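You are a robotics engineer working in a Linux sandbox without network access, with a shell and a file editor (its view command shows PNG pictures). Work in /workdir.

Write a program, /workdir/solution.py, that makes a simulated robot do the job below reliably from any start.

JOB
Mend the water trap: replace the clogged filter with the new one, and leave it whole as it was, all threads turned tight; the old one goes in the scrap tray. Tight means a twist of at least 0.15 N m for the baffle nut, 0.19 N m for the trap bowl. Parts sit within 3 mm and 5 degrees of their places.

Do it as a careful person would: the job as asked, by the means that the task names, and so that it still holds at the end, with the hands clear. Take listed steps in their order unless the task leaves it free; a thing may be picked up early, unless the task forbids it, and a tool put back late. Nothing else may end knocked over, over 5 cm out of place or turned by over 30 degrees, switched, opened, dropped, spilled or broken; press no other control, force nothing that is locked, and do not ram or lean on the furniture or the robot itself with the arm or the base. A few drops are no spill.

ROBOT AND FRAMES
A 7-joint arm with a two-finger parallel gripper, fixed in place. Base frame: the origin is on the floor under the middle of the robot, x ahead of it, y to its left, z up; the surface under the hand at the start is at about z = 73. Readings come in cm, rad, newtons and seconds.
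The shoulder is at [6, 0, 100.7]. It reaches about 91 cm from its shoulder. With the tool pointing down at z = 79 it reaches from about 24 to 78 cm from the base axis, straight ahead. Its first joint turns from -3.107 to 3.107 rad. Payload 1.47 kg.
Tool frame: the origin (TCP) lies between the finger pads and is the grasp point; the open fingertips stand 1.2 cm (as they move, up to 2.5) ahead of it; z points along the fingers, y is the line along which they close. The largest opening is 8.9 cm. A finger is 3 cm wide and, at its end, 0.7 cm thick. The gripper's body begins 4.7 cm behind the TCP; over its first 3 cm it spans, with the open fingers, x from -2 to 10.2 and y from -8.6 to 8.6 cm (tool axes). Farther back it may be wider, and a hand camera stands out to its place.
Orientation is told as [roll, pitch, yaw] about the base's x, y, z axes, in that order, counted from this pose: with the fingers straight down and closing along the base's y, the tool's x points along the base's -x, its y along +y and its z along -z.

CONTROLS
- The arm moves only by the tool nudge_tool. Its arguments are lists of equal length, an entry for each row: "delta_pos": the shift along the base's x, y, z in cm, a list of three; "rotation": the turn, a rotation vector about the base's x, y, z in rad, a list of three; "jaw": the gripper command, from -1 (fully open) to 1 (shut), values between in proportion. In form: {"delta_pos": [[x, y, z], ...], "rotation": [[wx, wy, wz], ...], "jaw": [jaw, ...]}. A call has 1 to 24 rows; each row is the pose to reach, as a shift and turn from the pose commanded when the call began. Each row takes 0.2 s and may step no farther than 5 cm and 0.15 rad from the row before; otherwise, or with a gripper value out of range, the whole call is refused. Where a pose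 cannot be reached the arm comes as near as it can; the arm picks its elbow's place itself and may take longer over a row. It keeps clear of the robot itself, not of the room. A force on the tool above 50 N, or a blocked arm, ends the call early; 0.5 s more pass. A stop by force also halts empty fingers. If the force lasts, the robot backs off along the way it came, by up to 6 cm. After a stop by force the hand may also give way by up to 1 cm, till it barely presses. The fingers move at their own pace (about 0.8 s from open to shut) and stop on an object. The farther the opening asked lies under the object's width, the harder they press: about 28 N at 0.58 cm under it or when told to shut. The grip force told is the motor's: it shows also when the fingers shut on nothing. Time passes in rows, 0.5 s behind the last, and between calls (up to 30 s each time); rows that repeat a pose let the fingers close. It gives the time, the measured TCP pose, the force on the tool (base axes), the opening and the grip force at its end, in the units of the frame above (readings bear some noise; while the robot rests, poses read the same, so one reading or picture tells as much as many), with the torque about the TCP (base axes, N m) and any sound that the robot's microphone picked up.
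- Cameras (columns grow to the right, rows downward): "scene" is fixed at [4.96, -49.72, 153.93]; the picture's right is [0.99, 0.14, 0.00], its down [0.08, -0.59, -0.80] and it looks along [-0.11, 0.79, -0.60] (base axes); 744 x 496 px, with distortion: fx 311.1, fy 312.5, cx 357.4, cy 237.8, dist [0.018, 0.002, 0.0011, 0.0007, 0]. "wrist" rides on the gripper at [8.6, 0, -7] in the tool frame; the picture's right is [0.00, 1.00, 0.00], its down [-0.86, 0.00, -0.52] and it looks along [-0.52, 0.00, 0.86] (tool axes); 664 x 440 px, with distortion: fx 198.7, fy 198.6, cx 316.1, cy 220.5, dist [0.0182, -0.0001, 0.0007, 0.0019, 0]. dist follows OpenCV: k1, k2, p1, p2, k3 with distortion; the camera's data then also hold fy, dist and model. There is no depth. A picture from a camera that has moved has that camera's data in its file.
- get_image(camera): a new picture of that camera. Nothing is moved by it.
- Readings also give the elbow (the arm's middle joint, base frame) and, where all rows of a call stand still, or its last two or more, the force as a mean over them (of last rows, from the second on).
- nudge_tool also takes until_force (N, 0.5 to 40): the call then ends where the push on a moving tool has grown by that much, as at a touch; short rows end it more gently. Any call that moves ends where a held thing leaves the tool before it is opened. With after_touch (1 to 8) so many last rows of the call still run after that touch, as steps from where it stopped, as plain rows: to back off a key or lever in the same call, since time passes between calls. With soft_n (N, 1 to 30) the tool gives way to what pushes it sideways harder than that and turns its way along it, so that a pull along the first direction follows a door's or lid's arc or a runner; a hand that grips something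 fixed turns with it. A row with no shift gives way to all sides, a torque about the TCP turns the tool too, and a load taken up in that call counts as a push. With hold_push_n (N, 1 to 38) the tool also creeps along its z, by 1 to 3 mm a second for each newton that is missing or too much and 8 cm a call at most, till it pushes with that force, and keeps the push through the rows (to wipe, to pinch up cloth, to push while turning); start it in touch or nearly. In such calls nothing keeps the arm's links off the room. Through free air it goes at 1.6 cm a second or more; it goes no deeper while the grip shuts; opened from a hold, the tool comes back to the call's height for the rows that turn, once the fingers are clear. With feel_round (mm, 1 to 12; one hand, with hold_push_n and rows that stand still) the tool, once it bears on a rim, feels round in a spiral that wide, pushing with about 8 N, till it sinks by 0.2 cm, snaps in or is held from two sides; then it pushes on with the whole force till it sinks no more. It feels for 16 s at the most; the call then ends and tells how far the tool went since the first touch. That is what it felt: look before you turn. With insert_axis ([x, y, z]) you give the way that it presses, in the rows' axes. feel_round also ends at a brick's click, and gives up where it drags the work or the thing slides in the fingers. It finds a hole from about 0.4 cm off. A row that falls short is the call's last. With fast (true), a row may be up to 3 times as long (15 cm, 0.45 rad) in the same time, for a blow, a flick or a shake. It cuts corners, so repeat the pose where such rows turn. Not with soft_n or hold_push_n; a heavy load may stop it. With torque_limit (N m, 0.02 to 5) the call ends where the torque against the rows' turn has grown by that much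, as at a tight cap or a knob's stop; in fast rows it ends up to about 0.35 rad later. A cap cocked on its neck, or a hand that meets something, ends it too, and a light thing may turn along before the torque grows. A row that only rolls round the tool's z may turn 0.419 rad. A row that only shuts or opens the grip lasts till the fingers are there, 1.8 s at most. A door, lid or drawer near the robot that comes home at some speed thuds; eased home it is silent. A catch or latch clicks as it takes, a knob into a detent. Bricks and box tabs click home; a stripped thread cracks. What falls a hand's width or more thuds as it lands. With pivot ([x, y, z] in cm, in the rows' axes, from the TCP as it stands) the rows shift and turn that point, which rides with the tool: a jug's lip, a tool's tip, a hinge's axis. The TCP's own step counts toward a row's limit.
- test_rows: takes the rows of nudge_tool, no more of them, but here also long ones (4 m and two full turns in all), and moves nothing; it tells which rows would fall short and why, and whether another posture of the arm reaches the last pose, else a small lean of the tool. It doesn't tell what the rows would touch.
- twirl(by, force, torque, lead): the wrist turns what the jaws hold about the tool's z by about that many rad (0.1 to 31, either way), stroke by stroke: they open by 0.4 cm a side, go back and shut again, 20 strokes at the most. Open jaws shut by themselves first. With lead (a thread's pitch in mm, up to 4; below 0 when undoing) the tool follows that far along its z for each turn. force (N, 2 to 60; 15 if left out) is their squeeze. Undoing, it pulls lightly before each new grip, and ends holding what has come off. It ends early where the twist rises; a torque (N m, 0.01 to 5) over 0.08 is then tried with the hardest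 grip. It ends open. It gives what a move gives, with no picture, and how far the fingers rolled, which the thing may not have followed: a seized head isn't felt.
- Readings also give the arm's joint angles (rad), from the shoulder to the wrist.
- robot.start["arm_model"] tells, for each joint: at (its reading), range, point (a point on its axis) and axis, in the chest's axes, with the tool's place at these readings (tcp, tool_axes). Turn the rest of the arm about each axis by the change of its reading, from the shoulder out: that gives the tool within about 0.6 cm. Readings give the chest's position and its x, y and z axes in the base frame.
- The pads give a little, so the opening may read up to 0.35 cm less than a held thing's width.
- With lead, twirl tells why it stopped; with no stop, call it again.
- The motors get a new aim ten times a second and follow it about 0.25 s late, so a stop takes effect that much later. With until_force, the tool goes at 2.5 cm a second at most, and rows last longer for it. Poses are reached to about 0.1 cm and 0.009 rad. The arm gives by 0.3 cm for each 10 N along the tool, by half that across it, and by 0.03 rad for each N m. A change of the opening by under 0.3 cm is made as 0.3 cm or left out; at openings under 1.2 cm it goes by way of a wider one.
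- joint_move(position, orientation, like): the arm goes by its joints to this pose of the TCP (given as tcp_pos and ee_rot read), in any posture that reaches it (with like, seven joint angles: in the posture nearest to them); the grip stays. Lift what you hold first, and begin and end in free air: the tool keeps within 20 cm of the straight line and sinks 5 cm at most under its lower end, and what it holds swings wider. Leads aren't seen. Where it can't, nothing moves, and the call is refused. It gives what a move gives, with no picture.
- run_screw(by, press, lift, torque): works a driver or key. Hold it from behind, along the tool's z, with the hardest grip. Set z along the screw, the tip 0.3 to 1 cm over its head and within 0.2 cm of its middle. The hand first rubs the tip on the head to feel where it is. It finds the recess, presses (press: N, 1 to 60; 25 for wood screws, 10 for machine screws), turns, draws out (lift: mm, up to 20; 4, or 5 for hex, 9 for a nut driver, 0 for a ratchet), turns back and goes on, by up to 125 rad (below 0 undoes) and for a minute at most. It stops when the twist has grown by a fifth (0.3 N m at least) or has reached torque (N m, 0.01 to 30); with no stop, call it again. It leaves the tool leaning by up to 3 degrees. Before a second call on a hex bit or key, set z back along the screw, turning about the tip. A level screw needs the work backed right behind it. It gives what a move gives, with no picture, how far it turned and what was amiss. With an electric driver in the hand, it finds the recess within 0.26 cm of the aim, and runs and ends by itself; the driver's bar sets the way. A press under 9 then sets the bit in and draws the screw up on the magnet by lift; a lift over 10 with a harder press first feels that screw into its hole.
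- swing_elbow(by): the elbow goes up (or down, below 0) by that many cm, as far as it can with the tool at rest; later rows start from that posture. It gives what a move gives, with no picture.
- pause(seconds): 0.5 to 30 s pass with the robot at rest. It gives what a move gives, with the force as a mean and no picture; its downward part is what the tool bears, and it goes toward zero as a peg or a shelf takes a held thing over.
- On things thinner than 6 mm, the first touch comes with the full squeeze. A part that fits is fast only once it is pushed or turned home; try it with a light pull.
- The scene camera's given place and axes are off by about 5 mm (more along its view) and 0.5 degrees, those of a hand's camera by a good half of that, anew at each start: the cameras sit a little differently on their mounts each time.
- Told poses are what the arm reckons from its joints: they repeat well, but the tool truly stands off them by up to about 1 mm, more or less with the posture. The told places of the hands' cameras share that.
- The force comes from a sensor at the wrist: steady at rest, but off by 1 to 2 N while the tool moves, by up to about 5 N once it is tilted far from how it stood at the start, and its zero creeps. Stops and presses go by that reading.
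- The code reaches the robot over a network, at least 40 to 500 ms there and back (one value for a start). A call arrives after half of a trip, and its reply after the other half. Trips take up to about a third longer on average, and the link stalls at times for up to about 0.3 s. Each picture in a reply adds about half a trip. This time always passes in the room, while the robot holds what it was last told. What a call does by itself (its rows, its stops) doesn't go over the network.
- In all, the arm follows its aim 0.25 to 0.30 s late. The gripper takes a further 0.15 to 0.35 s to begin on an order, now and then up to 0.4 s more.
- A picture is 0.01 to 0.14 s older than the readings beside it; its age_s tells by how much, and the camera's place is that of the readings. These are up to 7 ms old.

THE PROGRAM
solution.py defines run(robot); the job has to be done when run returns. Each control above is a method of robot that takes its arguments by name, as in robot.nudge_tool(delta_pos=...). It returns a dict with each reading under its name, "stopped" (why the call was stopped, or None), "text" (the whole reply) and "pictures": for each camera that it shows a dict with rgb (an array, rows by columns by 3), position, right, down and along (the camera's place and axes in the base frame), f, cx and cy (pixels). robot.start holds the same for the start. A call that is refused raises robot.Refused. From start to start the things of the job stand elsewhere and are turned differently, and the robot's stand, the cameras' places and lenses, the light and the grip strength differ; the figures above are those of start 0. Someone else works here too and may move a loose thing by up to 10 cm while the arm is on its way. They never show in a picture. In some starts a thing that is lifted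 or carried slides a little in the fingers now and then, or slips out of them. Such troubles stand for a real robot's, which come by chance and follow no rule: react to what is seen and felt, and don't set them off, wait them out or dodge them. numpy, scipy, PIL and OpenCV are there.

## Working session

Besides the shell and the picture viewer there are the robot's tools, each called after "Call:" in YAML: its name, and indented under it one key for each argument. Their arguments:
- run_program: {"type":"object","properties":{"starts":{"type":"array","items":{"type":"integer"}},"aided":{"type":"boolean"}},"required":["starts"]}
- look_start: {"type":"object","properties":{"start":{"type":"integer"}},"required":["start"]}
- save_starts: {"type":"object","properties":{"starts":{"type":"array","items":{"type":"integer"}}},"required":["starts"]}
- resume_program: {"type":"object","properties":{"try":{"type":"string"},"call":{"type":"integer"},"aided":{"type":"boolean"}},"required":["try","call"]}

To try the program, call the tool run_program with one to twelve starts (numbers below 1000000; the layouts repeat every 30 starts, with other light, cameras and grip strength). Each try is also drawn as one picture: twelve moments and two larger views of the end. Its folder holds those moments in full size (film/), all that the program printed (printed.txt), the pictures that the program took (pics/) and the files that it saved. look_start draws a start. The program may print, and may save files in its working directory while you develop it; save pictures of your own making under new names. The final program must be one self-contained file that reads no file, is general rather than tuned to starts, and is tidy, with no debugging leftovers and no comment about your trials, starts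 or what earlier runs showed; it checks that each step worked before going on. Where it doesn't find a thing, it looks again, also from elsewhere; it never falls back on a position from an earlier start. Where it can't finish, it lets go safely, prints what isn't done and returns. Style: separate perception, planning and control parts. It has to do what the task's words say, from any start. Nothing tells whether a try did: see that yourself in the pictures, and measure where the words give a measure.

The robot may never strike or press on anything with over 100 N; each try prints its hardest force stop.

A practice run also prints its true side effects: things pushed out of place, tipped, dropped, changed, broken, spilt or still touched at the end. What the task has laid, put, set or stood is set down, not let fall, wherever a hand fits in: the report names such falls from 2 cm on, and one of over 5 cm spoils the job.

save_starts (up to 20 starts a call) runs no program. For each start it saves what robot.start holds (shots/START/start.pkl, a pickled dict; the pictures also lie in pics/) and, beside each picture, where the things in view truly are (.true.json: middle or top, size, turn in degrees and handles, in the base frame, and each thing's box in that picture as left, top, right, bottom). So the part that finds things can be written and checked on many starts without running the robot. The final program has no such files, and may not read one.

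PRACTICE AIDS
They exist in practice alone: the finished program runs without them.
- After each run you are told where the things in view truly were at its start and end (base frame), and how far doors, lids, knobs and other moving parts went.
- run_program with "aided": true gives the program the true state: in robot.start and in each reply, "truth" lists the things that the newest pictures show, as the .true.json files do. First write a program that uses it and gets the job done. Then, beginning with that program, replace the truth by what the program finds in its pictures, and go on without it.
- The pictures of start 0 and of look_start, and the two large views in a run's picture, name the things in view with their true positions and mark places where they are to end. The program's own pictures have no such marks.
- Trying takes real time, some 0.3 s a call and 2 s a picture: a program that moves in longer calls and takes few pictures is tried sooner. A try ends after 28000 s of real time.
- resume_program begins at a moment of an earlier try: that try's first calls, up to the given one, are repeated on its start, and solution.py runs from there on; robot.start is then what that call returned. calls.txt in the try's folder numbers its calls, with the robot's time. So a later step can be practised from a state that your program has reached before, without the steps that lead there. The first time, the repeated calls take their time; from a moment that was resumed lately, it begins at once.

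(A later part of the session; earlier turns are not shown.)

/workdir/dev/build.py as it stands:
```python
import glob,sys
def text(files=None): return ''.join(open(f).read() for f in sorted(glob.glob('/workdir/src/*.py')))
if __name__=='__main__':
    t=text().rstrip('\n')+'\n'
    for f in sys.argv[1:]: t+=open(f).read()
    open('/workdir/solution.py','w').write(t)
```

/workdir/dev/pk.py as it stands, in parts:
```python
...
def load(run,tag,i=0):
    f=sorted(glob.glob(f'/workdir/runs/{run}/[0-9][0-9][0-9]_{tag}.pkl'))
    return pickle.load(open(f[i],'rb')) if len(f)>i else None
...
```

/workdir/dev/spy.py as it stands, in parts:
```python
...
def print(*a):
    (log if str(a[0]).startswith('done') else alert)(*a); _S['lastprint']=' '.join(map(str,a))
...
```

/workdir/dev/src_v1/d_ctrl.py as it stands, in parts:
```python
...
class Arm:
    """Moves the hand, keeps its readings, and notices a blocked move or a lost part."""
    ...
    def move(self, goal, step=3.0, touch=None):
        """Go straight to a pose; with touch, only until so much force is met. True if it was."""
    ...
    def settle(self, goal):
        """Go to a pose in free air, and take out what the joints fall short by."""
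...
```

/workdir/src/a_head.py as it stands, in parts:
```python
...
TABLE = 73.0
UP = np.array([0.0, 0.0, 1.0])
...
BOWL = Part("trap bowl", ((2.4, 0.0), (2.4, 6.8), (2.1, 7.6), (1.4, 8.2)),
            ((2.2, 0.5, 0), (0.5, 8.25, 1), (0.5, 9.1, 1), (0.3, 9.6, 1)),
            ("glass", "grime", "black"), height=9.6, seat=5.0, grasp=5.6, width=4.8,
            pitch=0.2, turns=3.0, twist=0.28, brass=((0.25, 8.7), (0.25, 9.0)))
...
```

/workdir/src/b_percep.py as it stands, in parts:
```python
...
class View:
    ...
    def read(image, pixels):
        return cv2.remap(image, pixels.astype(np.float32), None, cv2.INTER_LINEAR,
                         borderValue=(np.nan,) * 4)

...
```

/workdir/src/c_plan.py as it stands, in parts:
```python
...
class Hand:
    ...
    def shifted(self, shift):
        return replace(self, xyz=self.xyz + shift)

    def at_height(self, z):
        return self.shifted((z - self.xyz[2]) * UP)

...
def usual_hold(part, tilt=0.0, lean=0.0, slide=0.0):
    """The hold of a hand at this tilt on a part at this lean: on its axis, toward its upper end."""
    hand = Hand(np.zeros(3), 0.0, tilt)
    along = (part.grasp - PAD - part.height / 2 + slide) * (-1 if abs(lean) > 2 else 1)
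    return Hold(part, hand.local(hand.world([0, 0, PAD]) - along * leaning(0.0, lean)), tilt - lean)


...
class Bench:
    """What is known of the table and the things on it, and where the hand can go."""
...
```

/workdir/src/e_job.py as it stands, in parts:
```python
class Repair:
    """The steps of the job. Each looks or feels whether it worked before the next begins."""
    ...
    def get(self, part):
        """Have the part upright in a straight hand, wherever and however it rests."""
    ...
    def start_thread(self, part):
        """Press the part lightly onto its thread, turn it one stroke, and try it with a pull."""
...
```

Call:
run_program:
  starts: [310,311,312,313,314,315,316,317,318,319]
  aided: false

```text
start 310: the program ran to its end; ended at 1033 s after 481 calls; force stops 0; side effects: none; picture: runs/041_start310/film.png
truly, at the start (base frame, cm): new filter middle [54.3, 29.2, 74.7], turned 18.0 degrees; baffle nut middle [64.0, 30.0, 83.3], turned -90.0 degrees; trap bowl middle [64.0, 30.0, 82.8], turned -90.0 degrees; bowl guard middle [64.0, 30.0, 81.0], turned -90.0 degrees; clogged filter middle [64.0, 30.0, 80.9], turned -90.0 degrees; scrap tray top [44.8, 28.4, 73.4], turned -51.0 degrees
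truly, at the end (base frame, cm): new filter middle [64.0, 30.1, 80.9], turned -40.0 degrees; baffle nut middle [64.0, 30.0, 83.3], turned 12.0 degrees; trap bowl middle [64.0, 30.0, 82.8], turned -79.0 degrees; bowl guard middle [64.0, 30.0, 81.0], turned -83.0 degrees; clogged filter middle [45.0, 28.5, 75.1], turned -140.0 degrees; scrap tray top [44.8, 28.4, 73.4], turned -51.0 degrees; scrap tray middle [44.8, 28.4, 74.1], turned -51.0 degrees
done: find the trap, the tray and the new filter
done: take off the bowl guard
done: take off the trap bowl
done: take off the baffle nut
done: put the clogged filter in the scrap tray
done: fit the new filter
done: fit the baffle nut
done: fit the trap bowl
done: fit the bowl guard
done: check the scrap tray

start 311: the program ran to its end; ended at 926 s after 473 calls; force stops 0; side effects: none; picture: runs/041_start311/film.png
truly, at the start (base frame, cm): new filter middle [55.0, 21.6, 74.7], turned -73.0 degrees; baffle nut middle [64.0, 20.0, 83.3], turned -90.0 degrees; trap bowl middle [64.0, 20.0, 82.8], turned -90.0 degrees; bowl guard middle [64.0, 20.0, 81.0], turned -90.0 degrees; clogged filter middle [64.0, 20.0, 80.9], turned -90.0 degrees; scrap tray top [46.2, 20.0, 73.4], turned -90.0 degrees; scrap tray middle [46.2, 20.0, 74.1], turned -90.0 degrees
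truly, at the end (base frame, cm): new filter middle [64.0, 20.1, 80.9], turned -123.0 degrees; baffle nut middle [64.0, 20.0, 83.3], turned 5.0 degrees; trap bowl middle [64.0, 20.0, 82.8], turned -84.0 degrees; bowl guard middle [64.0, 20.0, 81.0], turned -89.0 degrees; clogged filter middle [46.0, 20.0, 75.1], turned -40.0 degrees; scrap tray top [46.2, 20.0, 73.4], turned -90.0 degrees; scrap tray middle [46.2, 20.0, 74.1], turned -90.0 degrees
done: find the trap, the tray and the new filter
done: take off the bowl guard
done: take off the trap bowl
done: take off the baffle nut
done: put the clogged filter in the scrap tray
done: fit the new filter
done: fit the baffle nut
done: fit the trap bowl
done: fit the bowl guard
done: check the scrap tray

start 312: the program ran to its end; ended at 1111 s after 543 calls; force stops 1, the hardest at 50 N; side effects: none; picture: runs/041_start312/film.png
truly, at the start (base frame, cm): new filter middle [76.5, 23.5, 74.7], turned 177.0 degrees; baffle nut middle [69.0, 20.0, 83.3], turned -90.0 degrees; trap bowl middle [69.0, 20.0, 82.8], turned -90.0 degrees; bowl guard middle [69.0, 20.0, 81.0], turned -90.0 degrees; scrap tray top [51.2, 20.0, 73.4], turned -90.0 degrees; scrap tray middle [51.2, 20.0, 74.1], turned -90.0 degrees
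truly, at the end (base frame, cm): new filter middle [69.1, 19.9, 80.9], turned -95.0 degrees; baffle nut middle [69.0, 20.0, 83.3], turned 2.0 degrees; trap bowl middle [43.5, 49.0, 75.4], turned -126.0 degrees; bowl guard middle [61.1, 7.9, 76.6], turned -97.0 degrees; clogged filter middle [51.1, 20.0, 75.1], turned -44.0 degrees; scrap tray top [51.2, 20.0, 73.4], turned -90.0 degrees; scrap tray middle [51.2, 20.0, 74.1], turned -90.0 degrees
done: find the trap, the tray and the new filter
done: take off the bowl guard
done: take off the trap bowl
done: take off the baffle nut
done: put the clogged filter in the scrap tray
trouble: the new filter slipped out of the fingers
done: fit the new filter
done: fit the baffle nut
trouble: the trap bowl does not take its thread
trouble: the trap bowl does not go onto the trap
trouble: there is no free place on the table
trouble: there is no free place on the table
trouble: there is no free place on the table
stopped: giving up on the trap bowl. Not done: fit the trap bowl; fit the bowl guard; check the scrap tray

start 313: the program ran to its end; ended at 934 s after 491 calls; force stops 0; side effects: none; picture: runs/041_start313/film.png
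truly, at the start (base frame, cm): new filter middle [80.2, 4.2, 74.7], turned -10.0 degrees; baffle nut middle [69.0, 5.0, 83.3], turned -90.0 degrees; trap bowl middle [69.0, 5.0, 82.8], turned -90.0 degrees; bowl guard middle [69.0, 5.0, 81.0], turned -90.0 degrees; scrap tray top [51.2, 5.0, 73.4], turned -90.0 degrees; scrap tray middle [51.2, 5.0, 74.1], turned -90.0 degrees
truly, at the end (base frame, cm): baffle nut middle [69.0, 5.0, 83.3], turned -8.0 degrees; trap bowl middle [69.0, 5.0, 82.8], turned -85.0 degrees; bowl guard middle [69.0, 5.0, 81.0], turned -94.0 degrees; clogged filter middle [51.2, 5.0, 75.1], turned -26.0 degrees; scrap tray top [51.2, 5.0, 73.4], turned -90.0 degrees; scrap tray middle [51.2, 5.0, 74.1], turned -90.0 degrees
done: find the trap, the tray and the new filter
done: take off the bowl guard
done: take off the trap bowl
done: take off the baffle nut
done: put the clogged filter in the scrap tray
done: fit the new filter
done: fit the baffle nut
done: fit the trap bowl
done: fit the bowl guard
done: check the scrap tray

start 314: the program ran to its end; ended at 930 s after 493 calls; force stops 0; side effects: none; picture: runs/041_start314/film.png
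truly, at the start (base frame, cm): new filter middle [80.9, 4.3, 74.7], turned 69.0 degrees; baffle nut middle [69.0, 5.0, 83.3], turned -90.0 degrees; trap bowl middle [69.0, 5.0, 82.8], turned -90.0 degrees; bowl guard middle [69.0, 5.0, 81.0], turned -90.0 degrees; scrap tray top [53.7, 4.9, 73.4], turned -131.0 degrees
truly, at the end (base frame, cm): new filter middle [69.0, 5.0, 80.9], turned 31.0 degrees; baffle nut middle [69.0, 5.0, 83.3], turned -10.0 degrees; trap bowl middle [69.0, 5.0, 82.8], turned -85.0 degrees; bowl guard middle [69.0, 5.0, 81.0], turned -90.0 degrees; clogged filter middle [53.5, 5.0, 75.1], turned -71.0 degrees; scrap tray top [53.7, 4.9, 73.4], turned -131.0 degrees; scrap tray middle [53.7, 4.9, 74.1], turned -131.0 degrees
done: find the trap, the tray and the new filter
done: take off the bowl guard
done: take off the trap bowl
done: take off the baffle nut
done: put the clogged filter in the scrap tray
done: fit the new filter
done: fit the baffle nut
done: fit the trap bowl
done: fit the bowl guard
done: check the scrap tray

start 315: the program ran to its end; ended at 900 s after 462 calls; force stops 0; side effects: none; picture: runs/041_start315/film.png
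truly, at the start (base frame, cm): new filter middle [54.7, 16.9, 74.7], turned -97.0 degrees; baffle nut middle [64.0, 20.0, 83.3], turned -90.0 degrees; trap bowl middle [64.0, 20.0, 82.8], turned -90.0 degrees; bowl guard middle [64.0, 20.0, 81.0], turned -90.0 degrees; clogged filter middle [64.0, 20.0, 80.9], turned -90.0 degrees; scrap tray top [46.2, 20.0, 73.4], turned -90.0 degrees
truly, at the end (base frame, cm): new filter middle [64.0, 20.1, 80.9], turned -138.0 degrees; baffle nut middle [64.0, 20.0, 83.3], turned 5.0 degrees; trap bowl middle [64.0, 20.0, 82.8], turned -84.0 degrees; bowl guard middle [64.0, 20.0, 81.0], turned -88.0 degrees; clogged filter middle [46.5, 20.0, 75.1], turned -41.0 degrees; scrap tray top [46.2, 20.0, 73.4], turned -90.0 degrees; scrap tray middle [46.2, 20.0, 74.1], turned -90.0 degrees
done: find the trap, the tray and the new filter
done: take off the bowl guard
done: take off the trap bowl
done: take off the baffle nut
done: put the clogged filter in the scrap tray
done: fit the new filter
done: fit the baffle nut
done: fit the trap bowl
done: fit the bowl guard
done: check the scrap tray

start 316: the program ran to its end; ended at 880 s after 474 calls; force stops 0; side effects: none; picture: runs/041_start316/film.png
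truly, at the start (base frame, cm): new filter middle [58.2, 23.9, 74.7], turned -86.0 degrees; baffle nut middle [69.0, 20.0, 83.3], turned -90.0 degrees; trap bowl middle [69.0, 20.0, 82.8], turned -90.0 degrees; bowl guard middle [69.0, 20.0, 81.0], turned -90.0 degrees; scrap tray top [51.2, 20.0, 73.4], turned -90.0 degrees; scrap tray middle [51.2, 20.0, 74.1], turned -90.0 degrees
truly, at the end (base frame, cm): new filter middle [69.0, 20.1, 80.9], turned -152.0 degrees; baffle nut middle [69.0, 20.0, 83.3], turned 5.0 degrees; trap bowl middle [69.0, 20.0, 82.8], turned -85.0 degrees; bowl guard middle [69.0, 20.0, 81.0], turned -88.0 degrees; clogged filter middle [51.1, 20.0, 75.1], turned -44.0 degrees; scrap tray top [51.2, 20.0, 73.4], turned -90.0 degrees; scrap tray middle [51.2, 20.0, 74.1], turned -90.0 degrees
done: find the trap, the tray and the new filter
done: take off the bowl guard
done: take off the trap bowl
done: take off the baffle nut
done: put the clogged filter in the scrap tray
done: fit the new filter
done: fit the baffle nut
done: fit the trap bowl
done: fit the bowl guard
done: check the scrap tray

start 317: the program ran to its end; ended at 990 s after 479 calls; force stops 0; side effects: none; picture: runs/041_start317/film.png
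truly, at the start (base frame, cm): new filter middle [55.0, 30.5, 74.7], turned 176.0 degrees; baffle nut middle [64.0, 30.0, 83.3], turned -90.0 degrees; trap bowl middle [64.0, 30.0, 82.8], turned -90.0 degrees; bowl guard middle [64.0, 30.0, 81.0], turned -90.0 degrees; scrap tray top [45.2, 32.9, 73.4], turned -31.0 degrees
truly, at the end (base frame, cm): new filter middle [63.9, 30.0, 80.9], turned 140.0 degrees; baffle nut middle [64.0, 30.0, 83.3], turned 14.0 degrees; trap bowl middle [64.0, 30.0, 82.8], turned -129.0 degrees; bowl guard middle [64.0, 30.0, 81.0], turned -86.0 degrees; clogged filter middle [45.0, 33.1, 75.1], turned -127.0 degrees; scrap tray top [45.2, 32.9, 73.4], turned -31.0 degrees; scrap tray middle [45.2, 32.9, 74.1], turned -31.0 degrees
done: find the trap, the tray and the new filter
done: take off the bowl guard
done: take off the trap bowl
done: take off the baffle nut
done: put the clogged filter in the scrap tray
done: fit the new filter
done: fit the baffle nut
done: fit the trap bowl
done: fit the bowl guard
done: check the scrap tray

start 318: the program ran to its end; ended at 1077 s after 517 calls; force stops 0; side effects: none; picture: runs/041_start318/film.png
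truly, at the start (base frame, cm): new filter middle [59.3, 30.6, 74.7], turned -4.0 degrees; baffle nut middle [69.0, 30.0, 83.3], turned -90.0 degrees; trap bowl middle [69.0, 30.0, 82.8], turned -90.0 degrees; bowl guard middle [69.0, 30.0, 81.0], turned -90.0 degrees; clogged filter middle [69.0, 30.0, 80.9], turned -90.0 degrees; scrap tray top [51.2, 30.0, 73.4], turned -90.0 degrees
truly, at the end (base frame, cm): new filter middle [69.1, 30.1, 80.9], turned -52.0 degrees; baffle nut middle [69.0, 30.0, 83.3], turned 12.0 degrees; trap bowl middle [69.0, 30.0, 82.8], turned 176.0 degrees; bowl guard middle [69.0, 30.0, 81.0], turned -89.0 degrees; clogged filter middle [51.4, 30.1, 75.1], turned -44.0 degrees; scrap tray top [51.2, 30.0, 73.4], turned -90.0 degrees; scrap tray middle [51.2, 30.0, 74.1], turned -90.0 degrees
done: find the trap, the tray and the new filter
done: take off the bowl guard
done: take off the trap bowl
done: take off the baffle nut
done: put the clogged filter in the scrap tray
done: fit the new filter
done: fit the baffle nut
trouble: the trap bowl slipped out of the fingers
done: fit the trap bowl
done: fit the bowl guard
done: check the scrap tray

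start 319: the program ran to its end; ended at 1008 s after 486 calls; force stops 0; side effects: none; picture: runs/041_start319/film.png
truly, at the start (base frame, cm): new filter middle [80.8, 7.0, 74.7], turned 96.0 degrees; baffle nut middle [69.0, 5.0, 83.3], turned -90.0 degrees; trap bowl middle [69.0, 5.0, 82.8], turned -90.0 degrees; bowl guard middle [69.0, 5.0, 81.0], turned -90.0 degrees; clogged filter middle [69.0, 5.0, 80.9], turned -90.0 degrees; scrap tray top [54.8, 8.6, 73.4], turned 35.0 degrees; scrap tray middle [54.8, 8.6, 74.1], turned 35.0 degrees
truly, at the end (base frame, cm): new filter middle [69.0, 5.1, 80.9], turned 28.0 degrees; baffle nut middle [69.0, 5.0, 83.3], turned -9.0 degrees; trap bowl middle [69.0, 5.0, 82.8], turned -83.0 degrees; bowl guard middle [69.0, 5.0, 81.0], turned -89.0 degrees; clogged filter middle [55.1, 8.5, 75.1], turned -85.0 degrees; scrap tray top [54.8, 8.6, 73.4], turned 35.0 degrees; scrap tray middle [54.8, 8.6, 74.1], turned 35.0 degrees
done: find the trap, the tray and the new filter
done: take off the bowl guard
done: take off the trap bowl
done: take off the baffle nut
done: put the clogged filter in the scrap tray
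done: fit the new filter
done: fit the baffle nut
done: fit the trap bowl
done: fit the bowl guard
done: check the scrap tray
```

```bash
cd /workdir; ls runs/041_start312/film runs/041_start312/pics | grep png | tr '\n' ' '; echo; grep get_image runs/041_start312/calls.txt | tr '\n' ';' | sed 's/ s get_image//g'; echo; awk '$1>375' runs/041_start312/calls.txt | awk '{printf "%s:%s:%s ", $1,$2,substr($4,1,5)}'
```

```text
00_0s.png 01_44s.png 02_88s.png 03_126s.png 04_186s.png 05_262s.png 06_362s.png 07_505s.png 08_702s.png 09_823s.png 10_962s.png 11_1111s.png 000_scene.png 000_wrist.png 002_wrist.png 005_wrist.png 008_wrist.png 010_wrist.png 013_wrist.png 016_wrist.png 018_wrist.png 021_wrist.png 044_wrist.png 049_wrist.png 056_wrist.png 060_wrist.png 122_wrist.png 126_wrist.png 133_wrist.png 136_wrist.png 239_wrist.png 244_wrist.png 246_wrist.png 256_wrist.png 262_wrist.png 265_wrist.png 266_wrist.png 272_wrist.png 274_wrist.png 282_wrist.png 287_wrist.png 293_wrist.png 295_wrist.png 306_wrist.png 309_wrist.png 311_wrist.png 313_wrist.png 315_wrist.png 317_wrist.png 322_wrist.png 325_wrist.png 335_wrist.png 341_wrist.png 343_wrist.png 455_wrist.png 461_wrist.png 463_wrist.png 470_wrist.png 494_wrist.png 498_wrist.png 505_wrist.png 510_wrist.png 512_wrist.png 522_wrist.png 530_wrist.png 536_wrist.png 539_wrist.png 542_wrist.png 545_wrist.png 548_wrist.png 551_wrist.png 554_wrist.png 557_wrist.png 560_wrist.png 563_wrist.png 566_wrist.png 569_wrist.png 572_wrist.png 576_wrist.png 579_wrist.png 582_wrist.png 585_wrist.png 588_wrist.png 591_wrist.png 594_wrist.png 
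2 3.3;4 6.0;6 15.2;8 18.8;10 22.6;12 30.5;14 34.8;16 38.4;33 80.2;37 91.0;42 102.7;45 107.0;96 217.0;100 222.5;106 236.2;108 239.6;200 431.5;205 442.1;207 446.0;216 464.1;222 476.7;224 479.4;225 480.2;231 496.0;233 500.1;240 515.0;245 526.4;250 532.5;252 536.7;263 557.5;265 561.6;267 565.3;269 569.6;271 575.0;273 578.1;278 590.0;280 594.1;290 615.5;295 630.9;297 635.7;404 854.3;409 867.4;411 870.4;418 885.2;441 947.0;445 952.3;451 965.7;456 971.8;458 974.8;468 993.5;476 1009.8;481 1016.8;484 1021.1;487 1025.2;490 1029.2;493 1032.7;496 1036.1;499 1041.1;502 1044.0;505 1048.1;508 1052.0;511 1055.3;514 1060.8;517 1063.8;520 1069.5;523 1074.6;526 1079.7;529 1084.0;532 1087.9;535 1091.2;538 1098.1;
376:814.1:nudge 377:816.0:nudge 378:817.3:pause 379:818.6:pause 380:820.0:pause 381:821.8:nudge 382:823.2:pause 383:824.5:pause 384:825.9:pause 385:827.7:nudge 386:829.0:pause 387:830.4:pause 388:831.7:pause 389:833.6:nudge 390:834.9:pause 391:836.2:pause 392:837.6:pause 393:839.5:nudge 394:840.8:pause 395:842.1:pause 396:843.5:pause 397:845.4:nudge 398:846.7:pause 399:848.0:pause 400:849.4:pause 401:851.3:nudge 402:852.7:nudge 403:854.0:nudge 404:854.3:get_i 405:855.8:test_ 406:857.5:nudge 407:858.8:test_ 408:867.0:nudge 409:867.4:get_i 410:870.0:nudge 411:870.4:get_i 412:874.8:nudge 413:876.1:nudge 414:878.5:nudge 415:880.9:nudge 416:883.5:nudge 417:884.8:nudge 418:885.2:get_i 419:890.7:nudge 420:892.0:nudge 421:893.2:nudge 422:894.5:nudge 423:896.6:nudge 424:898.1:nudge 425:903.6:nudge 426:905.0:nudge 427:910.1:nudge 428:911.6:nudge 429:913.1:nudge 430:918.5:nudge 431:920.0:nudge 432:925.0:nudge 433:926.4:nudge 434:928.0:nudge 435:929.4:nudge 436:934.9:nudge 437:936.3:nudge 438:941.4:nudge 439:943.0:nudge 440:946.6:nudge 441:947.0:get_i 442:947.8:test_ 443:950.3:nudge 444:952.0:nudge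 445:952.3:get_i 446:954.0:nudge 447:959.7:nudge 448:961.7:nudge 449:963.5:nudge 450:965.4:nudge 451:965.7:get_i 452:967.6:test_ 453:968.9:nudge 454:970.2:test_ 455:971.5:nudge 456:971.8:get_i 457:974.4:nudge 458:974.8:get_i 459:979.3:nudge 460:980.5:nudge 461:982.9:nudge 462:985.5:nudge 463:988.0:nudge 464:989.2:nudge 465:990.5:nudge 466:991.8:nudge 467:993.1:nudge 468:993.5:get_i 469:995.1:nudge 470:996.9:nudge 471:1001.1:nudge 472:1002.6:nudge 473:1006.1:nudge 474:1007.6:nudge 475:1009.5:nudge 476:1009.8:get_i 477:1011.5:nudge 478:1012.1:test_ 479:1014.6:nudge 480:1016.5:nudge 481:1016.8:get_i 482:1017.5:test_ 483:1020.8:nudge 484:1021.1:get_i 485:1021.8:test_ 486:1024.9:nudge 487:1025.2:get_i 488:1026.0:test_ 489:1028.8:nudge 490:1029.2:get_i 491:1029.9:test_ 492:1032.4:nudge 493:1032.7:get_i 494:1033.5:test_ 495:1035.8:nudge 496:1036.1:get_i 497:1036.9:test_ 498:1040.8:nudge 499:1041.1:get_i 500:1041.8:test_ 501:1043.6:nudge 502:1044.0:get_i 503:1044.6:test_ 504:1047.7:nudge 505:1048.1:get_i 506:1048.8:test_ 507:1051.6:nudge 508:1052.0:get_i 509:1052.7:test_ 510:1054.9:nudge 511:1055.3:get_i 512:1056.0:test_ 513:1060.5:nudge 514:1060.8:get_i 515:1061.5:test_ 516:1063.5:nudge 517:1063.8:get_i 518:1064.5:test_ 519:1069.2:nudge 520:1069.5:get_i 521:1070.3:test_ 522:1074.2:nudge 523:1074.6:get_i 524:1075.3:test_ 525:1079.4:nudge 526:1079.7:get_i 527:1080.4:test_ 528:1083.7:nudge 529:1084.0:get_i 530:1084.7:test_ 531:1087.5:nudge 532:1087.9:get_i 533:1088.6:test_ 534:1090.9:nudge 535:1091.2:get_i 536:1091.9:test_ 537:1097.7:nudge 538:1098.1:get_i 539:1104.0:nudge 540:1105.7:nudge 541:1107.6:nudge 542:1109.5:nudge 543:1111.3:nudge 
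```

View /workdir/runs/041_start312/film.png

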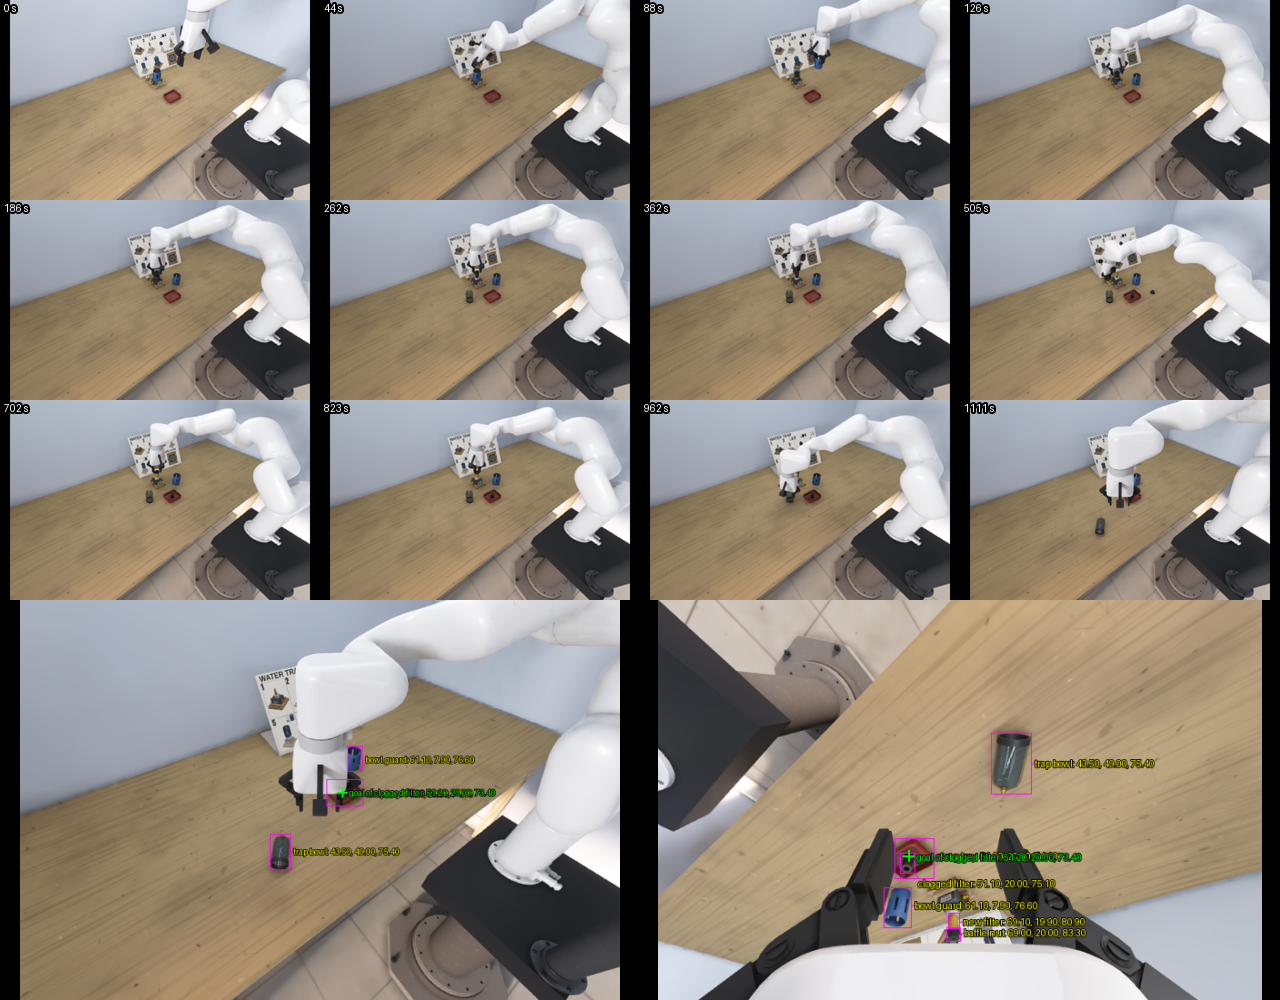

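```bash
cd /workdir; python3 -c "
import cv2,numpy as np,json
n=['122','455','463','470','494','498','505','510','512','522','530','536']
ims=[cv2.imread(f'runs/041_start312/pics/{k}_wrist.png')[60:400,130:500] for k in n]
ims=[np.ascontiguousarray(i) for i in ims]
for k,i in zip(n,ims): cv2.putText(i,k,(5,20),0,.7,(0,0,255),2); print(k,json.load(open(f'runs/041_start312/pics/{k}_wrist.json')).get('position'))
cv2.imwrite('/tmp/m312.png',np.vstack([np.hstack(ims[i:i+4]) for i in range(0,12,4)]))
"; cat dev/e14.py
```

```text
122 [60.7, 22.59, 98.47]
455 [66.45, 28.37, 98.35]
463 [52.77, 41.37, 92.85]
470 [60.81, 22.75, 98.44]
494 [60.74, 22.65, 98.4]
498 [52.89, 41.22, 95.62]
505 [52.79, 41.32, 95.57]
510 [52.76, 41.31, 95.99]
512 [52.62, 41.48, 92.84]
522 [60.76, 22.53, 98.44]
530 [60.47, 22.69, 99.1]
536 [52.79, 41.23, 95.6]

def _exp(robot):
    r=Repair.__new__(Repair); _S['rep']=r
    r.arm=arm=Arm(robot); r.bench=b=Bench(np.array([6.0,0,100.7])); r.as_found={}; r.fallen=set(); r.bumps=[]
    arm.camera.mount[:]=[0.22480578434549559, -0.19109894696599913, -0.3761245912835207, 0.012818524990630686, -0.0005434563649661708, 0.0001813952403322726]; arm.camera.table=np.array([5.0665740966796875, 0.18551182746887207, -0.3725264370441437])
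    b.cradle=Board(np.array([69.14, 20.04]),0.0); b.tray=Board(np.array([51., 20.]),1.6); b.leaflet=Board(np.array([81.5,  5.5]),-0.0799999999999994)
    for p in (BOWL,NUT,OLD_FILTER): b.mark_fitted(p)
    b.poses[NEW_FILTER]=resting(NEW_FILTER,[76.5,23.5]); b.bare=np.where(distance(np.array([61.,8.]))<1,9.0,0.0)
    arm.asked=0.0; arm.hold=usual_hold(GUARD)
    r.put_aside(); _pr('put down',b.poses[GUARD]); r.get(GUARD); _pr('again',arm.hold.centre)
    b.bare[:]=0; r.stand_clear()
_run=_exp
```

View /tmp/m312.png

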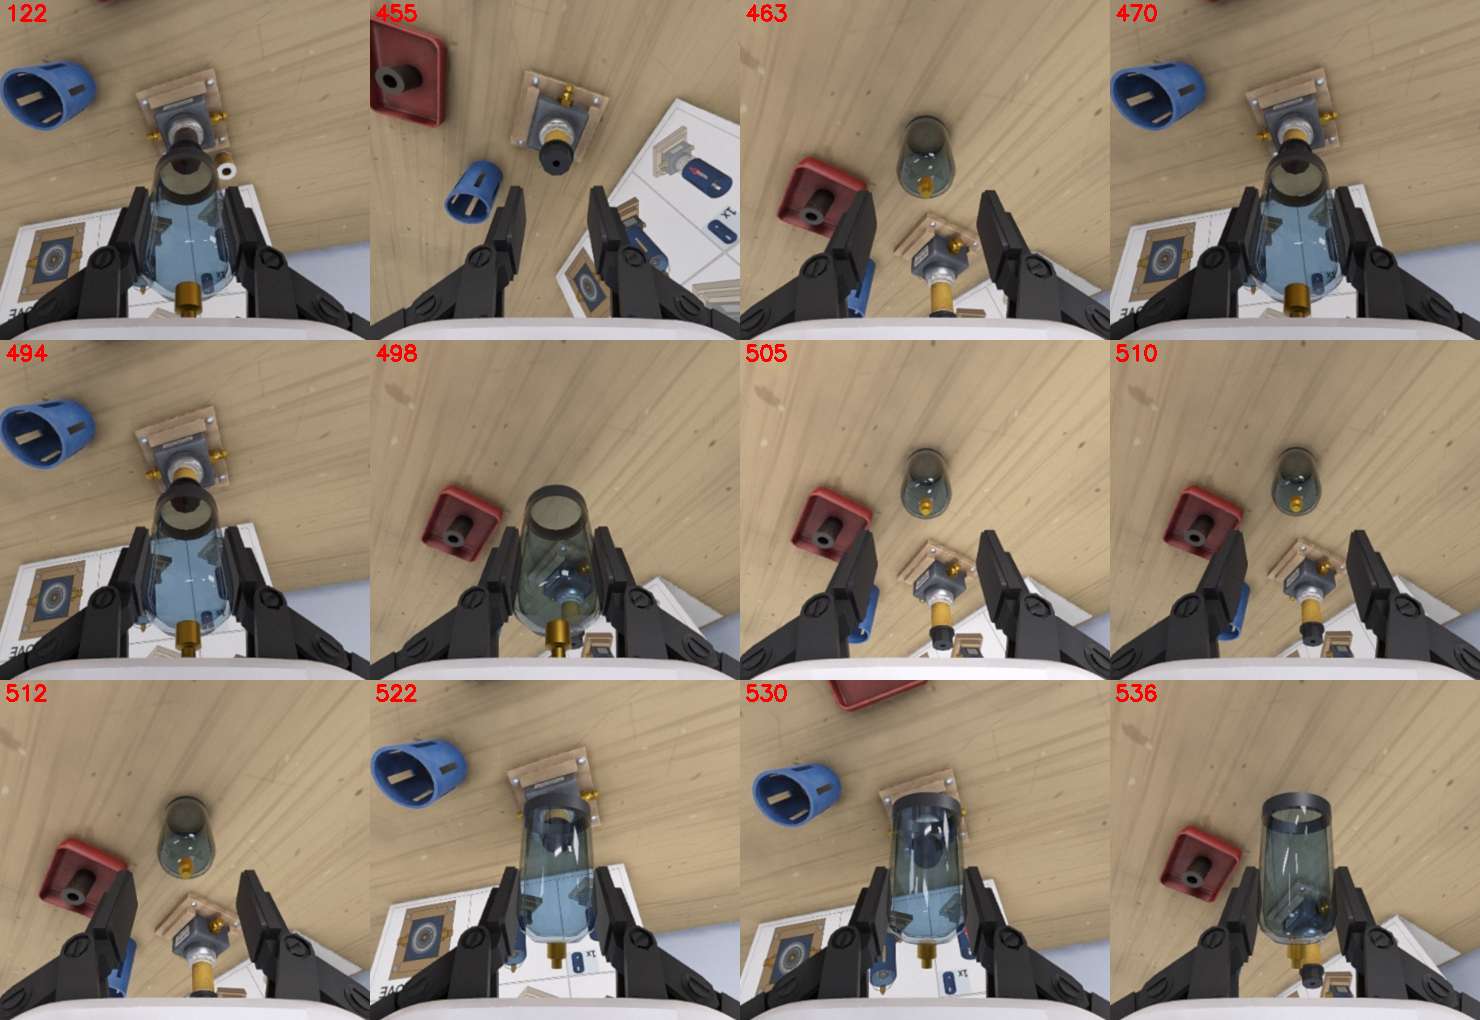

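```bash
cd /workdir; cat > dev/e20.py <<'EOF'

def _exp(robot):
    r=Repair.__new__(Repair); _S['rep']=r
    r.arm=arm=Arm(robot); r.bench=b=Bench(np.array([6.0,0,100.7])); r.as_found={}; r.fallen=set(); r.bumps=[]
    arm.asked=0.0; arm.hold=usual_hold(BOWL); part=BOWL
    send=Arm.send
    def s2(self,rows,**k):
        res=send(self,rows,**k); l=robot.get_image(camera='wrist')
        t=[t for t in l['truth'] if t['name']=='trap bowl' and 'centre' in t]
        _pr(len(rows),k,self.hand.xyz,round(self.hand.yaw,2),round(self.hand.tilt,3),'F',self.force,'M',robot.last['moment'],self.stopped[8:40],[(x['centre'],x['tilt'],x['yaw']) for x in t]); return res
    Arm.send=s2
    _pr(arm.hand,arm.opening,[t for t in robot.start['truth'] if 'bowl' in t['name']])
    hand=arm.hand.at_height(TABLE+part.seat+part.grasp+0.6)
    if not arm.move(hand.shifted(0.9 * UP), step=0.3, touch=4): arm.settle(hand.shifted(0.9 * UP))
    arm.move(hand.at_height(hand.xyz[2] - 0.8), step=0.2, touch=4)
    r.start_thread(part)
_run=_exp
EOF
python3 dev/build.py dev/spy.py dev/e20.py; grep -A14 "lower_onto_trap.trapbowl" runs/039_start72/log.txt | cut -c1-190
```

```text
 788.1 >> lower_onto_trap.trapbowl call 405
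 790.3      406 nudge 6  [57.48, 33.96, 90.63] [-0.002, -0.989] F [0.6, 0.0, -1.0] M 0.0 o 4.71 q7 -1.412  
 790.3   in hand trap bowl [ 0.06 -0.01 -0.83] 0
 792.6      407 nudge 8  [69.16, 20.0, 91.54] [0.0, -0.29] F [0.7, 0.0, -1.0] M 0.0 o 4.71 q7 -2.377  
 798.0      409 nudge 22 {'until_force': 4} [69.13, 20.01, 85.06] [0.0, -0.29] F [0.4, -0.1, -0.6] M 0.01 o 4.71 q7 -2.354  
 799.1      410 nudge 2  [69.18, 20.11, 85.1] [0.0, -0.299] F [0.7, 0.0, -0.6] M 0.01 o 4.71 q7 -2.346  
 800.2      411 nudge 2  [69.1, 20.04, 85.2] [0.0, -0.29] F [0.9, 0.2, -0.8] M 0.01 o 4.71 q7 -2.354  
 801.2      412 nudge 2  [69.1, 20.02, 85.07] [0.0, -0.29] F [0.6, 0.2, -0.9] M 0.0 o 4.71 q7 -2.354  
 803.0      413 nudge 9 {'until_force': 4} [69.05, 20.02, 84.26] [0.002, -0.29] F [-2.2, -1.8, 0.7] M 0.0 o 4.67 q7 -2.351 in row 6: the force on the tool changed by as much a 
 803.0 >> start_thread.trapbowl call 413
 804.4      414 nudge 3  [69.06, 20.02, 84.26] [0.002, -0.29] F [-5.49, -2.14, 3.9] M -0.03 o 4.67 q7 -2.351  
 810.1      415 nudge 23 {'torque_limit': 0.16} [69.04, 20.02, 84.22] [-0.002, -2.649] F [-0.96, -1.3, -5.3] M 0.05 o 4.67 q7 -0.162  
 811.4      416 nudge 3  [69.05, 20.02, 84.22] [-0.002, -2.649] F [-3.64, -2.47, -2.26] M 0.05 o 4.67 q7 -0.162  
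 811.4 >> screw_tight.trapbowl call 416
 813.9      417 nudge 2  [69.04, 20.02, 84.21] [0.0, -2.649] F [0.22, -0.19, -0.57] M 0.01 o 6.4 q7 -0.162  
```

Call:
resume_program:
  try: "041_start312"
  call: 418
  aided: true

```text
start 312: the program ran to its end; ended at 909 s after 16 calls; force stops 1, the hardest at 50 N; side effects: trap bowl is still touched; picture: runs/042_start312/film.png
truly, at the start (base frame, cm): new filter middle [76.5, 23.5, 74.7], turned 177.0 degrees; baffle nut middle [69.0, 20.0, 83.3], turned -90.0 degrees; trap bowl middle [69.0, 20.0, 82.8], turned -90.0 degrees; bowl guard middle [69.0, 20.0, 81.0], turned -90.0 degrees; scrap tray top [51.2, 20.0, 73.4], turned -90.0 degrees; scrap tray middle [51.2, 20.0, 74.1], turned -90.0 degrees
truly, at the end (base frame, cm): new filter middle [69.1, 19.9, 80.9], turned -95.0 degrees; baffle nut middle [69.0, 20.0, 83.3], turned 2.0 degrees; trap bowl middle [69.0, 20.0, 83.4], turned 132.0 degrees; bowl guard middle [61.1, 7.9, 76.6], turned -97.0 degrees; clogged filter middle [51.1, 20.0, 75.1], turned -44.0 degrees; scrap tray top [51.2, 20.0, 73.4], turned -90.0 degrees; scrap tray middle [51.2, 20.0, 74.1], turned -90.0 degrees; water trap leaflet middle [90.6, 5.6, 86.3], turned -93.0 degrees
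Hand(xyz=array([69.05, 20.14, 91.48]), yaw=-0.29300000000000015, tilt=0.002) 4.67 [{'name': 'trap bowl', 'centre': [69.2, 20.1, 90.7], 'size': [4.8, 4.8, 9.6], 'yaw': -89.0, 'tilt': 0, 'foot_top_z': [85.9, 95.5]}, {'name': 'bowl guard', 'centre': [61.1, 7.9, 76.6], 'size': [5.6, 5.6, 7.2], 'yaw': -97.0, 'tilt': 0, 'foot_top_z': [73.0, 80.2]}]
22 {'until_force': 4} [69.09 20.15 85.03] -0.29 0.003 F [-0.5 -0.7 -0.8] M [0.1, -0.08, 0.01]  [([69.2, 20.1, 84.3], 1, -89.0)]
2 {} [69.06 20.03 85.19] -0.29 0.003 F [-0.4 -0.9 -0.9] M [0.13, -0.08, 0.01]  [([69.2, 20.0, 84.4], 1, -89.0)]
2 {} [69.05 20.23 85.04] -0.29 -0.0 F [-0.7 -0.4 -0.6] M [0.06, -0.11, 0.0]  [([69.2, 20.2, 84.3], 0, -89.0)]
2 {} [69.   20.12 85.05] -0.29 -0.0 F [-0.2 -0.6 -0.9] M [0.1, -0.03, 0.0]  [([69.1, 20.1, 84.3], 0, -89.0)]
9 {'until_force': 4} [69.06 20.18 84.42] -0.29 0.003 F [-0.6 -0.6 -0.2] M [0.1, -0.05, 0.0] in row 7: the force on the tool  [([69.2, 20.1, 83.6], 0, -89.0)]
3 {} [69.05 20.15 84.42] -0.29 0.002 F [-0.61 -0.23  2.51] M [0.05, 0.0, 0.0]  [([69.2, 20.1, 83.6], 0, -89.0)]
23 {'torque_limit': 0.16} [69.14 20.06 84.2 ] -2.65 -0.002 F [ 6.65  1.   -8.23] M [0.23, -0.1, 0.03]  [([69.0, 20.0, 83.4], 0, 132.0)]
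3 {} [69.14 20.06 84.2 ] -2.65 -0.003 F [ 4.07  0.12 -4.09] M [0.25, 0.06, 0.04]  [([69.0, 20.0, 83.4], 0, 132.0)]
END  908.6 calls 16 cpu 0
```

```bash
cd /workdir; python3 - <<'EOF'
s=open('dev/e20.py').read()
a=s.index("    hand=arm.hand.at_height"); b=s.index("    r.start_thread")
s=s[:a]+"    _pr(robot.start['text'][:900]); _pr([t for t in robot.get_image(camera='wrist')['truth'] if 'trap bowl' in t['name']])\n"+s[b:]
open('dev/e21.py','w').write(s)
EOF
python3 dev/build.py dev/spy.py dev/e21.py; sed -n 17,37p runs/041_start312/calls.txt | tr '\n' ';'; echo; grep -A14 ">> unsnap" runs/039_start72/log.txt | cut -c1-170 | head -24
```

```text
17 40.4 s nudge_tool;18 44.3 s nudge_tool;19 45.5 s nudge_tool;20 49.5 s nudge_tool;21 51.9 s nudge_tool;22 56.0 s nudge_tool;23 57.6 s nudge_tool;24 59.3 s nudge_tool;25 60.5 s nudge_tool;26 64.4 s nudge_tool;27 65.7 s nudge_tool;28 66.9 s nudge_tool;29 68.2 s nudge_tool;30 71.9 s nudge_tool;31 74.3 s nudge_tool;32 79.9 s nudge_tool;33 80.2 s get_image;34 81.2 s test_rows;35 88.0 s nudge_tool;36 90.6 s nudge_tool;37 91.0 s get_image;
  31.1 >>> unsnap call 16
  31.1 >>>> grip_on_trap.bowlguard call 16
  32.9      17 nudge 2  [69.18, 19.99, 91.36] [0.0, -1.258] F [0.12, -0.21, -0.09] M 0.0 o 7.2 q7 -1.644  
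  36.6      18 nudge 15  [68.55, 19.91, 91.41] [0.496, -2.838] F [0.2, -0.1, -0.2] M 0.03 o 7.2 q7 -0.293  
  37.7      19 nudge 2  [68.52, 19.82, 90.42] [0.506, -2.834] F [0.0, -0.1, 0.3] M 0.02 o 7.2 q7 -0.312  
  41.4      20 nudge 15 {'until_force': 6} [68.6, 19.9, 83.23] [0.499, -2.832] F [0.1, 0.1, -0.3] M 0.03 o 7.2 q7 -0.431  
  42.4      21 nudge 2  [68.52, 19.8, 83.25] [0.494, -2.838] F [0.2, 0.0, 0.1] M 0.03 o 7.2 q7 -0.436  
  43.5      22 nudge 2  [68.52, 19.89, 83.22] [0.504, -2.827] F [0.4, -0.4, 0.1] M 0.06 o 7.2 q7 -0.454  
  45.6      23 nudge 2  [68.53, 19.85, 83.25] [0.506, -2.827] F [0.23, -0.46, 0.27] M 0.04 o 5.47 q7 -0.452  
  49.4      24 nudge 16 {'until_force': 32} [68.58, 19.87, 83.72] [0.505, -2.829] F [0.0, -0.3, -0.6] M 0.04 o 5.47 q7 -0.44  ['heard: pop']
  51.1      25 nudge 2  [68.58, 19.88, 83.73] [0.505, -2.827] F [-0.06, -0.35, -0.15] M 0.03 o 7.2 q7 -0.438  
  52.6      26 nudge 4  [68.55, 19.9, 91.39] [0.505, -2.827] F [0.3, -0.4, 0.2] M 0.06 o 7.2 q7 -0.312  
  52.6 >>> grip_on_trap.bowlguard call 26
  53.7      27 nudge 2  [68.55, 19.89, 91.35] [0.505, -2.827] F [0.17, -0.52, 0.28] M 0.06 o 7.2 q7 -0.312  
  57.4      28 nudge 15  [69.17, 20.05, 91.38] [0.003, -1.267] F [-0.1, -0.3, 0.2] M 0.0 o 7.2 q7 -1.635  
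--
  73.4 >>> unsnap call 37
  73.4 >>>> grip_on_trap.bowlguard call 37
  75.1      38 nudge 2  [69.11, 20.05, 91.33] [0.0, -1.26] F [0.04, -0.31, -0.11] M 0.0 o 7.2 q7 -1.644  
  78.8      39 nudge 15  [68.55, 19.89, 91.49] [0.503, -2.831] F [0.3, -0.2, -0.2] M 0.04 o 7.2 q7 -0.304  
  79.9      40 nudge 2  [68.58, 19.81, 90.31] [0.503, -2.831] F [-0.2, -0.5, 0.2] M 0.05 o 7.2 q7 -0.323  
  81.0      41 nudge 2  [68.62, 19.9, 90.44] [0.498, -2.843] F [-0.1, -0.1, 0.0] M 0.02 o 7.2 q7 -0.309  
  82.1      42 nudge 2  [68.46, 19.9, 90.43] [0.497, -2.834] F [0.1, -0.5, -0.4] M 0.05 o 7.2 q7 -0.305  
  85.8      43 nudge 15 {'until_force': 6} [68.57, 19.85, 83.23] [0.499, -2.826] F [0.4, -0.1, -0.1] M 0.03 o 7.2 q7 -0.415  
```

Call:
resume_program:
  try: "041_start312"
  call: 423
  aided: true

```text
start 312: the program ran to its end; ended at 926 s after 17 calls; force stops 0; side effects: trap bowl is still touched; picture: runs/043_start312/film.png
truly, at the start (base frame, cm): new filter middle [76.5, 23.5, 74.7], turned 177.0 degrees; baffle nut middle [69.0, 20.0, 83.3], turned -90.0 degrees; trap bowl middle [69.0, 20.0, 82.8], turned -90.0 degrees; bowl guard middle [69.0, 20.0, 81.0], turned -90.0 degrees; scrap tray top [51.2, 20.0, 73.4], turned -90.0 degrees; scrap tray middle [51.2, 20.0, 74.1], turned -90.0 degrees
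truly, at the end (base frame, cm): new filter middle [69.1, 19.9, 80.9], turned -95.0 degrees; baffle nut middle [69.0, 20.0, 83.3], turned 2.0 degrees; trap bowl middle [69.0, 20.0, 83.4], turned 134.0 degrees; bowl guard middle [61.1, 7.9, 76.6], turned -97.0 degrees; clogged filter middle [51.1, 20.0, 75.1], turned -44.0 degrees; scrap tray top [51.2, 20.0, 73.4], turned -90.0 degrees; scrap tray middle [51.2, 20.0, 74.1], turned -90.0 degrees; water trap leaflet middle [90.6, 5.6, 86.3], turned -93.0 degrees
Hand(xyz=array([69.09, 20.08, 84.45]), yaw=-0.2909999999999999, tilt=0.007) 4.67 [{'name': 'trap bowl', 'centre': [69.2, 20.0, 83.6], 'size': [4.8, 4.8, 9.6], 'yaw': -89.0, 'tilt': 1, 'foot_top_z': [78.8, 88.4]}, {'name': 'bowl guard', 'centre': [61.1, 7.9, 76.6], 'size': [5.6, 5.6, 7.2], 'yaw': -97.0, 'tilt': 0, 'foot_top_z': [73.0, 80.2]}]
clock: 896.6
tcp_pos: [69.09, 20.08, 84.45]
ee_rot: [-0.002, -0.007, -0.291]
ft_force: [-0.4, -0.4, -0.1]
moment: [0.1, -0.03, 0.0]
opening: 4.67
gripper_force: 27.5
joint angles: [-0.143, 0.929, 0.749, 1.225, -0.627, 1.21, -2.238]
elbow: [32.0, -0.09, 115.2]
joints allow a turn about the tool's z of: [5.76, -0.873]
chest position: [0.01, 0.02, 100.7]
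chest axes: [[1.0, 0.0, 0.0], [0.0, 1.0, 0.0], [0.0, 0.0, 1.0]]
stops so far: 1, the hardest at 50 N
stopped in row 7: the force on the tool changed by as much as was asked; the commanded pose now lies on the row's line, as far along as the tool got
[{'name': 'trap bowl', 'centre': [69.2, 20.0, 83.6], 'size': [4.8, 4.8, 9.6], 'yaw': -89.0, 'tilt': 1, 'foot_top_z': [78.8, 88.4]}]
3 {} [69.11 20.07 84.44] -0.29 0.005 F [-1.21 -1.    2.6 ] M [0.08, 0.04, 0.01]  [([69.3, 20.0, 83.6], 0, -89.0)]
23 {'torque_limit': 0.16} [69.03 20.05 84.73] -2.65 0.005 F [-0.55 -0.36 -0.93] M [0.06, -0.1, 0.0]  [([68.7, 19.8, 84.0], 5, 132.0)]
3 {} [69.01 20.05 85.13] -2.65 0.005 F [-0.47 -0.81 -0.83] M [0.14, -0.08, 0.0]  [([68.6, 19.8, 84.4], 5, 132.0)]
21 {} [69.08 20.06 84.93] -0.29 0.004 F [-0.7 -0.2 -1.3] M [0.01, -0.11, 0.0]  [([69.5, 20.0, 84.3], 5, -93.0)]
9 {'until_force': 3} [69.16 20.06 84.32] -0.29 0.005 F [-0.6 -0.7  0. ] M [0.07, -0.09, 0.0] in row 8: the force on the tool  [([69.6, 20.0, 83.6], 6, -92.0)]
3 {} [69.16 20.07 84.31] -0.29 0.007 F [-2.27 -1.25  2.61] M [0.06, -0.12, 0.01]  [([69.5, 20.0, 83.6], 6, -92.0)]
23 {'torque_limit': 0.16} [69.16 20.09 84.2 ] -2.64 0.011 F [ 3.37  0.96 -6.13] M [-0.04, -0.14, 0.04]  [([69.0, 20.0, 83.4], 0, 134.0)]
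3 {} [69.15 20.09 84.2 ] -2.64 0.011 F [ 0.86  0.23 -2.45] M [-0.09, -0.08, -0.02]  [([69.0, 20.0, 83.4], 0, 134.0)]
905 slide trap bowl [0.28 0.11 0.12] tilt 5 tcp [69.03, 20.05, 84.73]
923 slide trap bowl [-0.23 -0.06 -0.07] tilt 0 tcp [69.16, 20.09, 84.2]
END  925.0 calls 17 cpu 0
```

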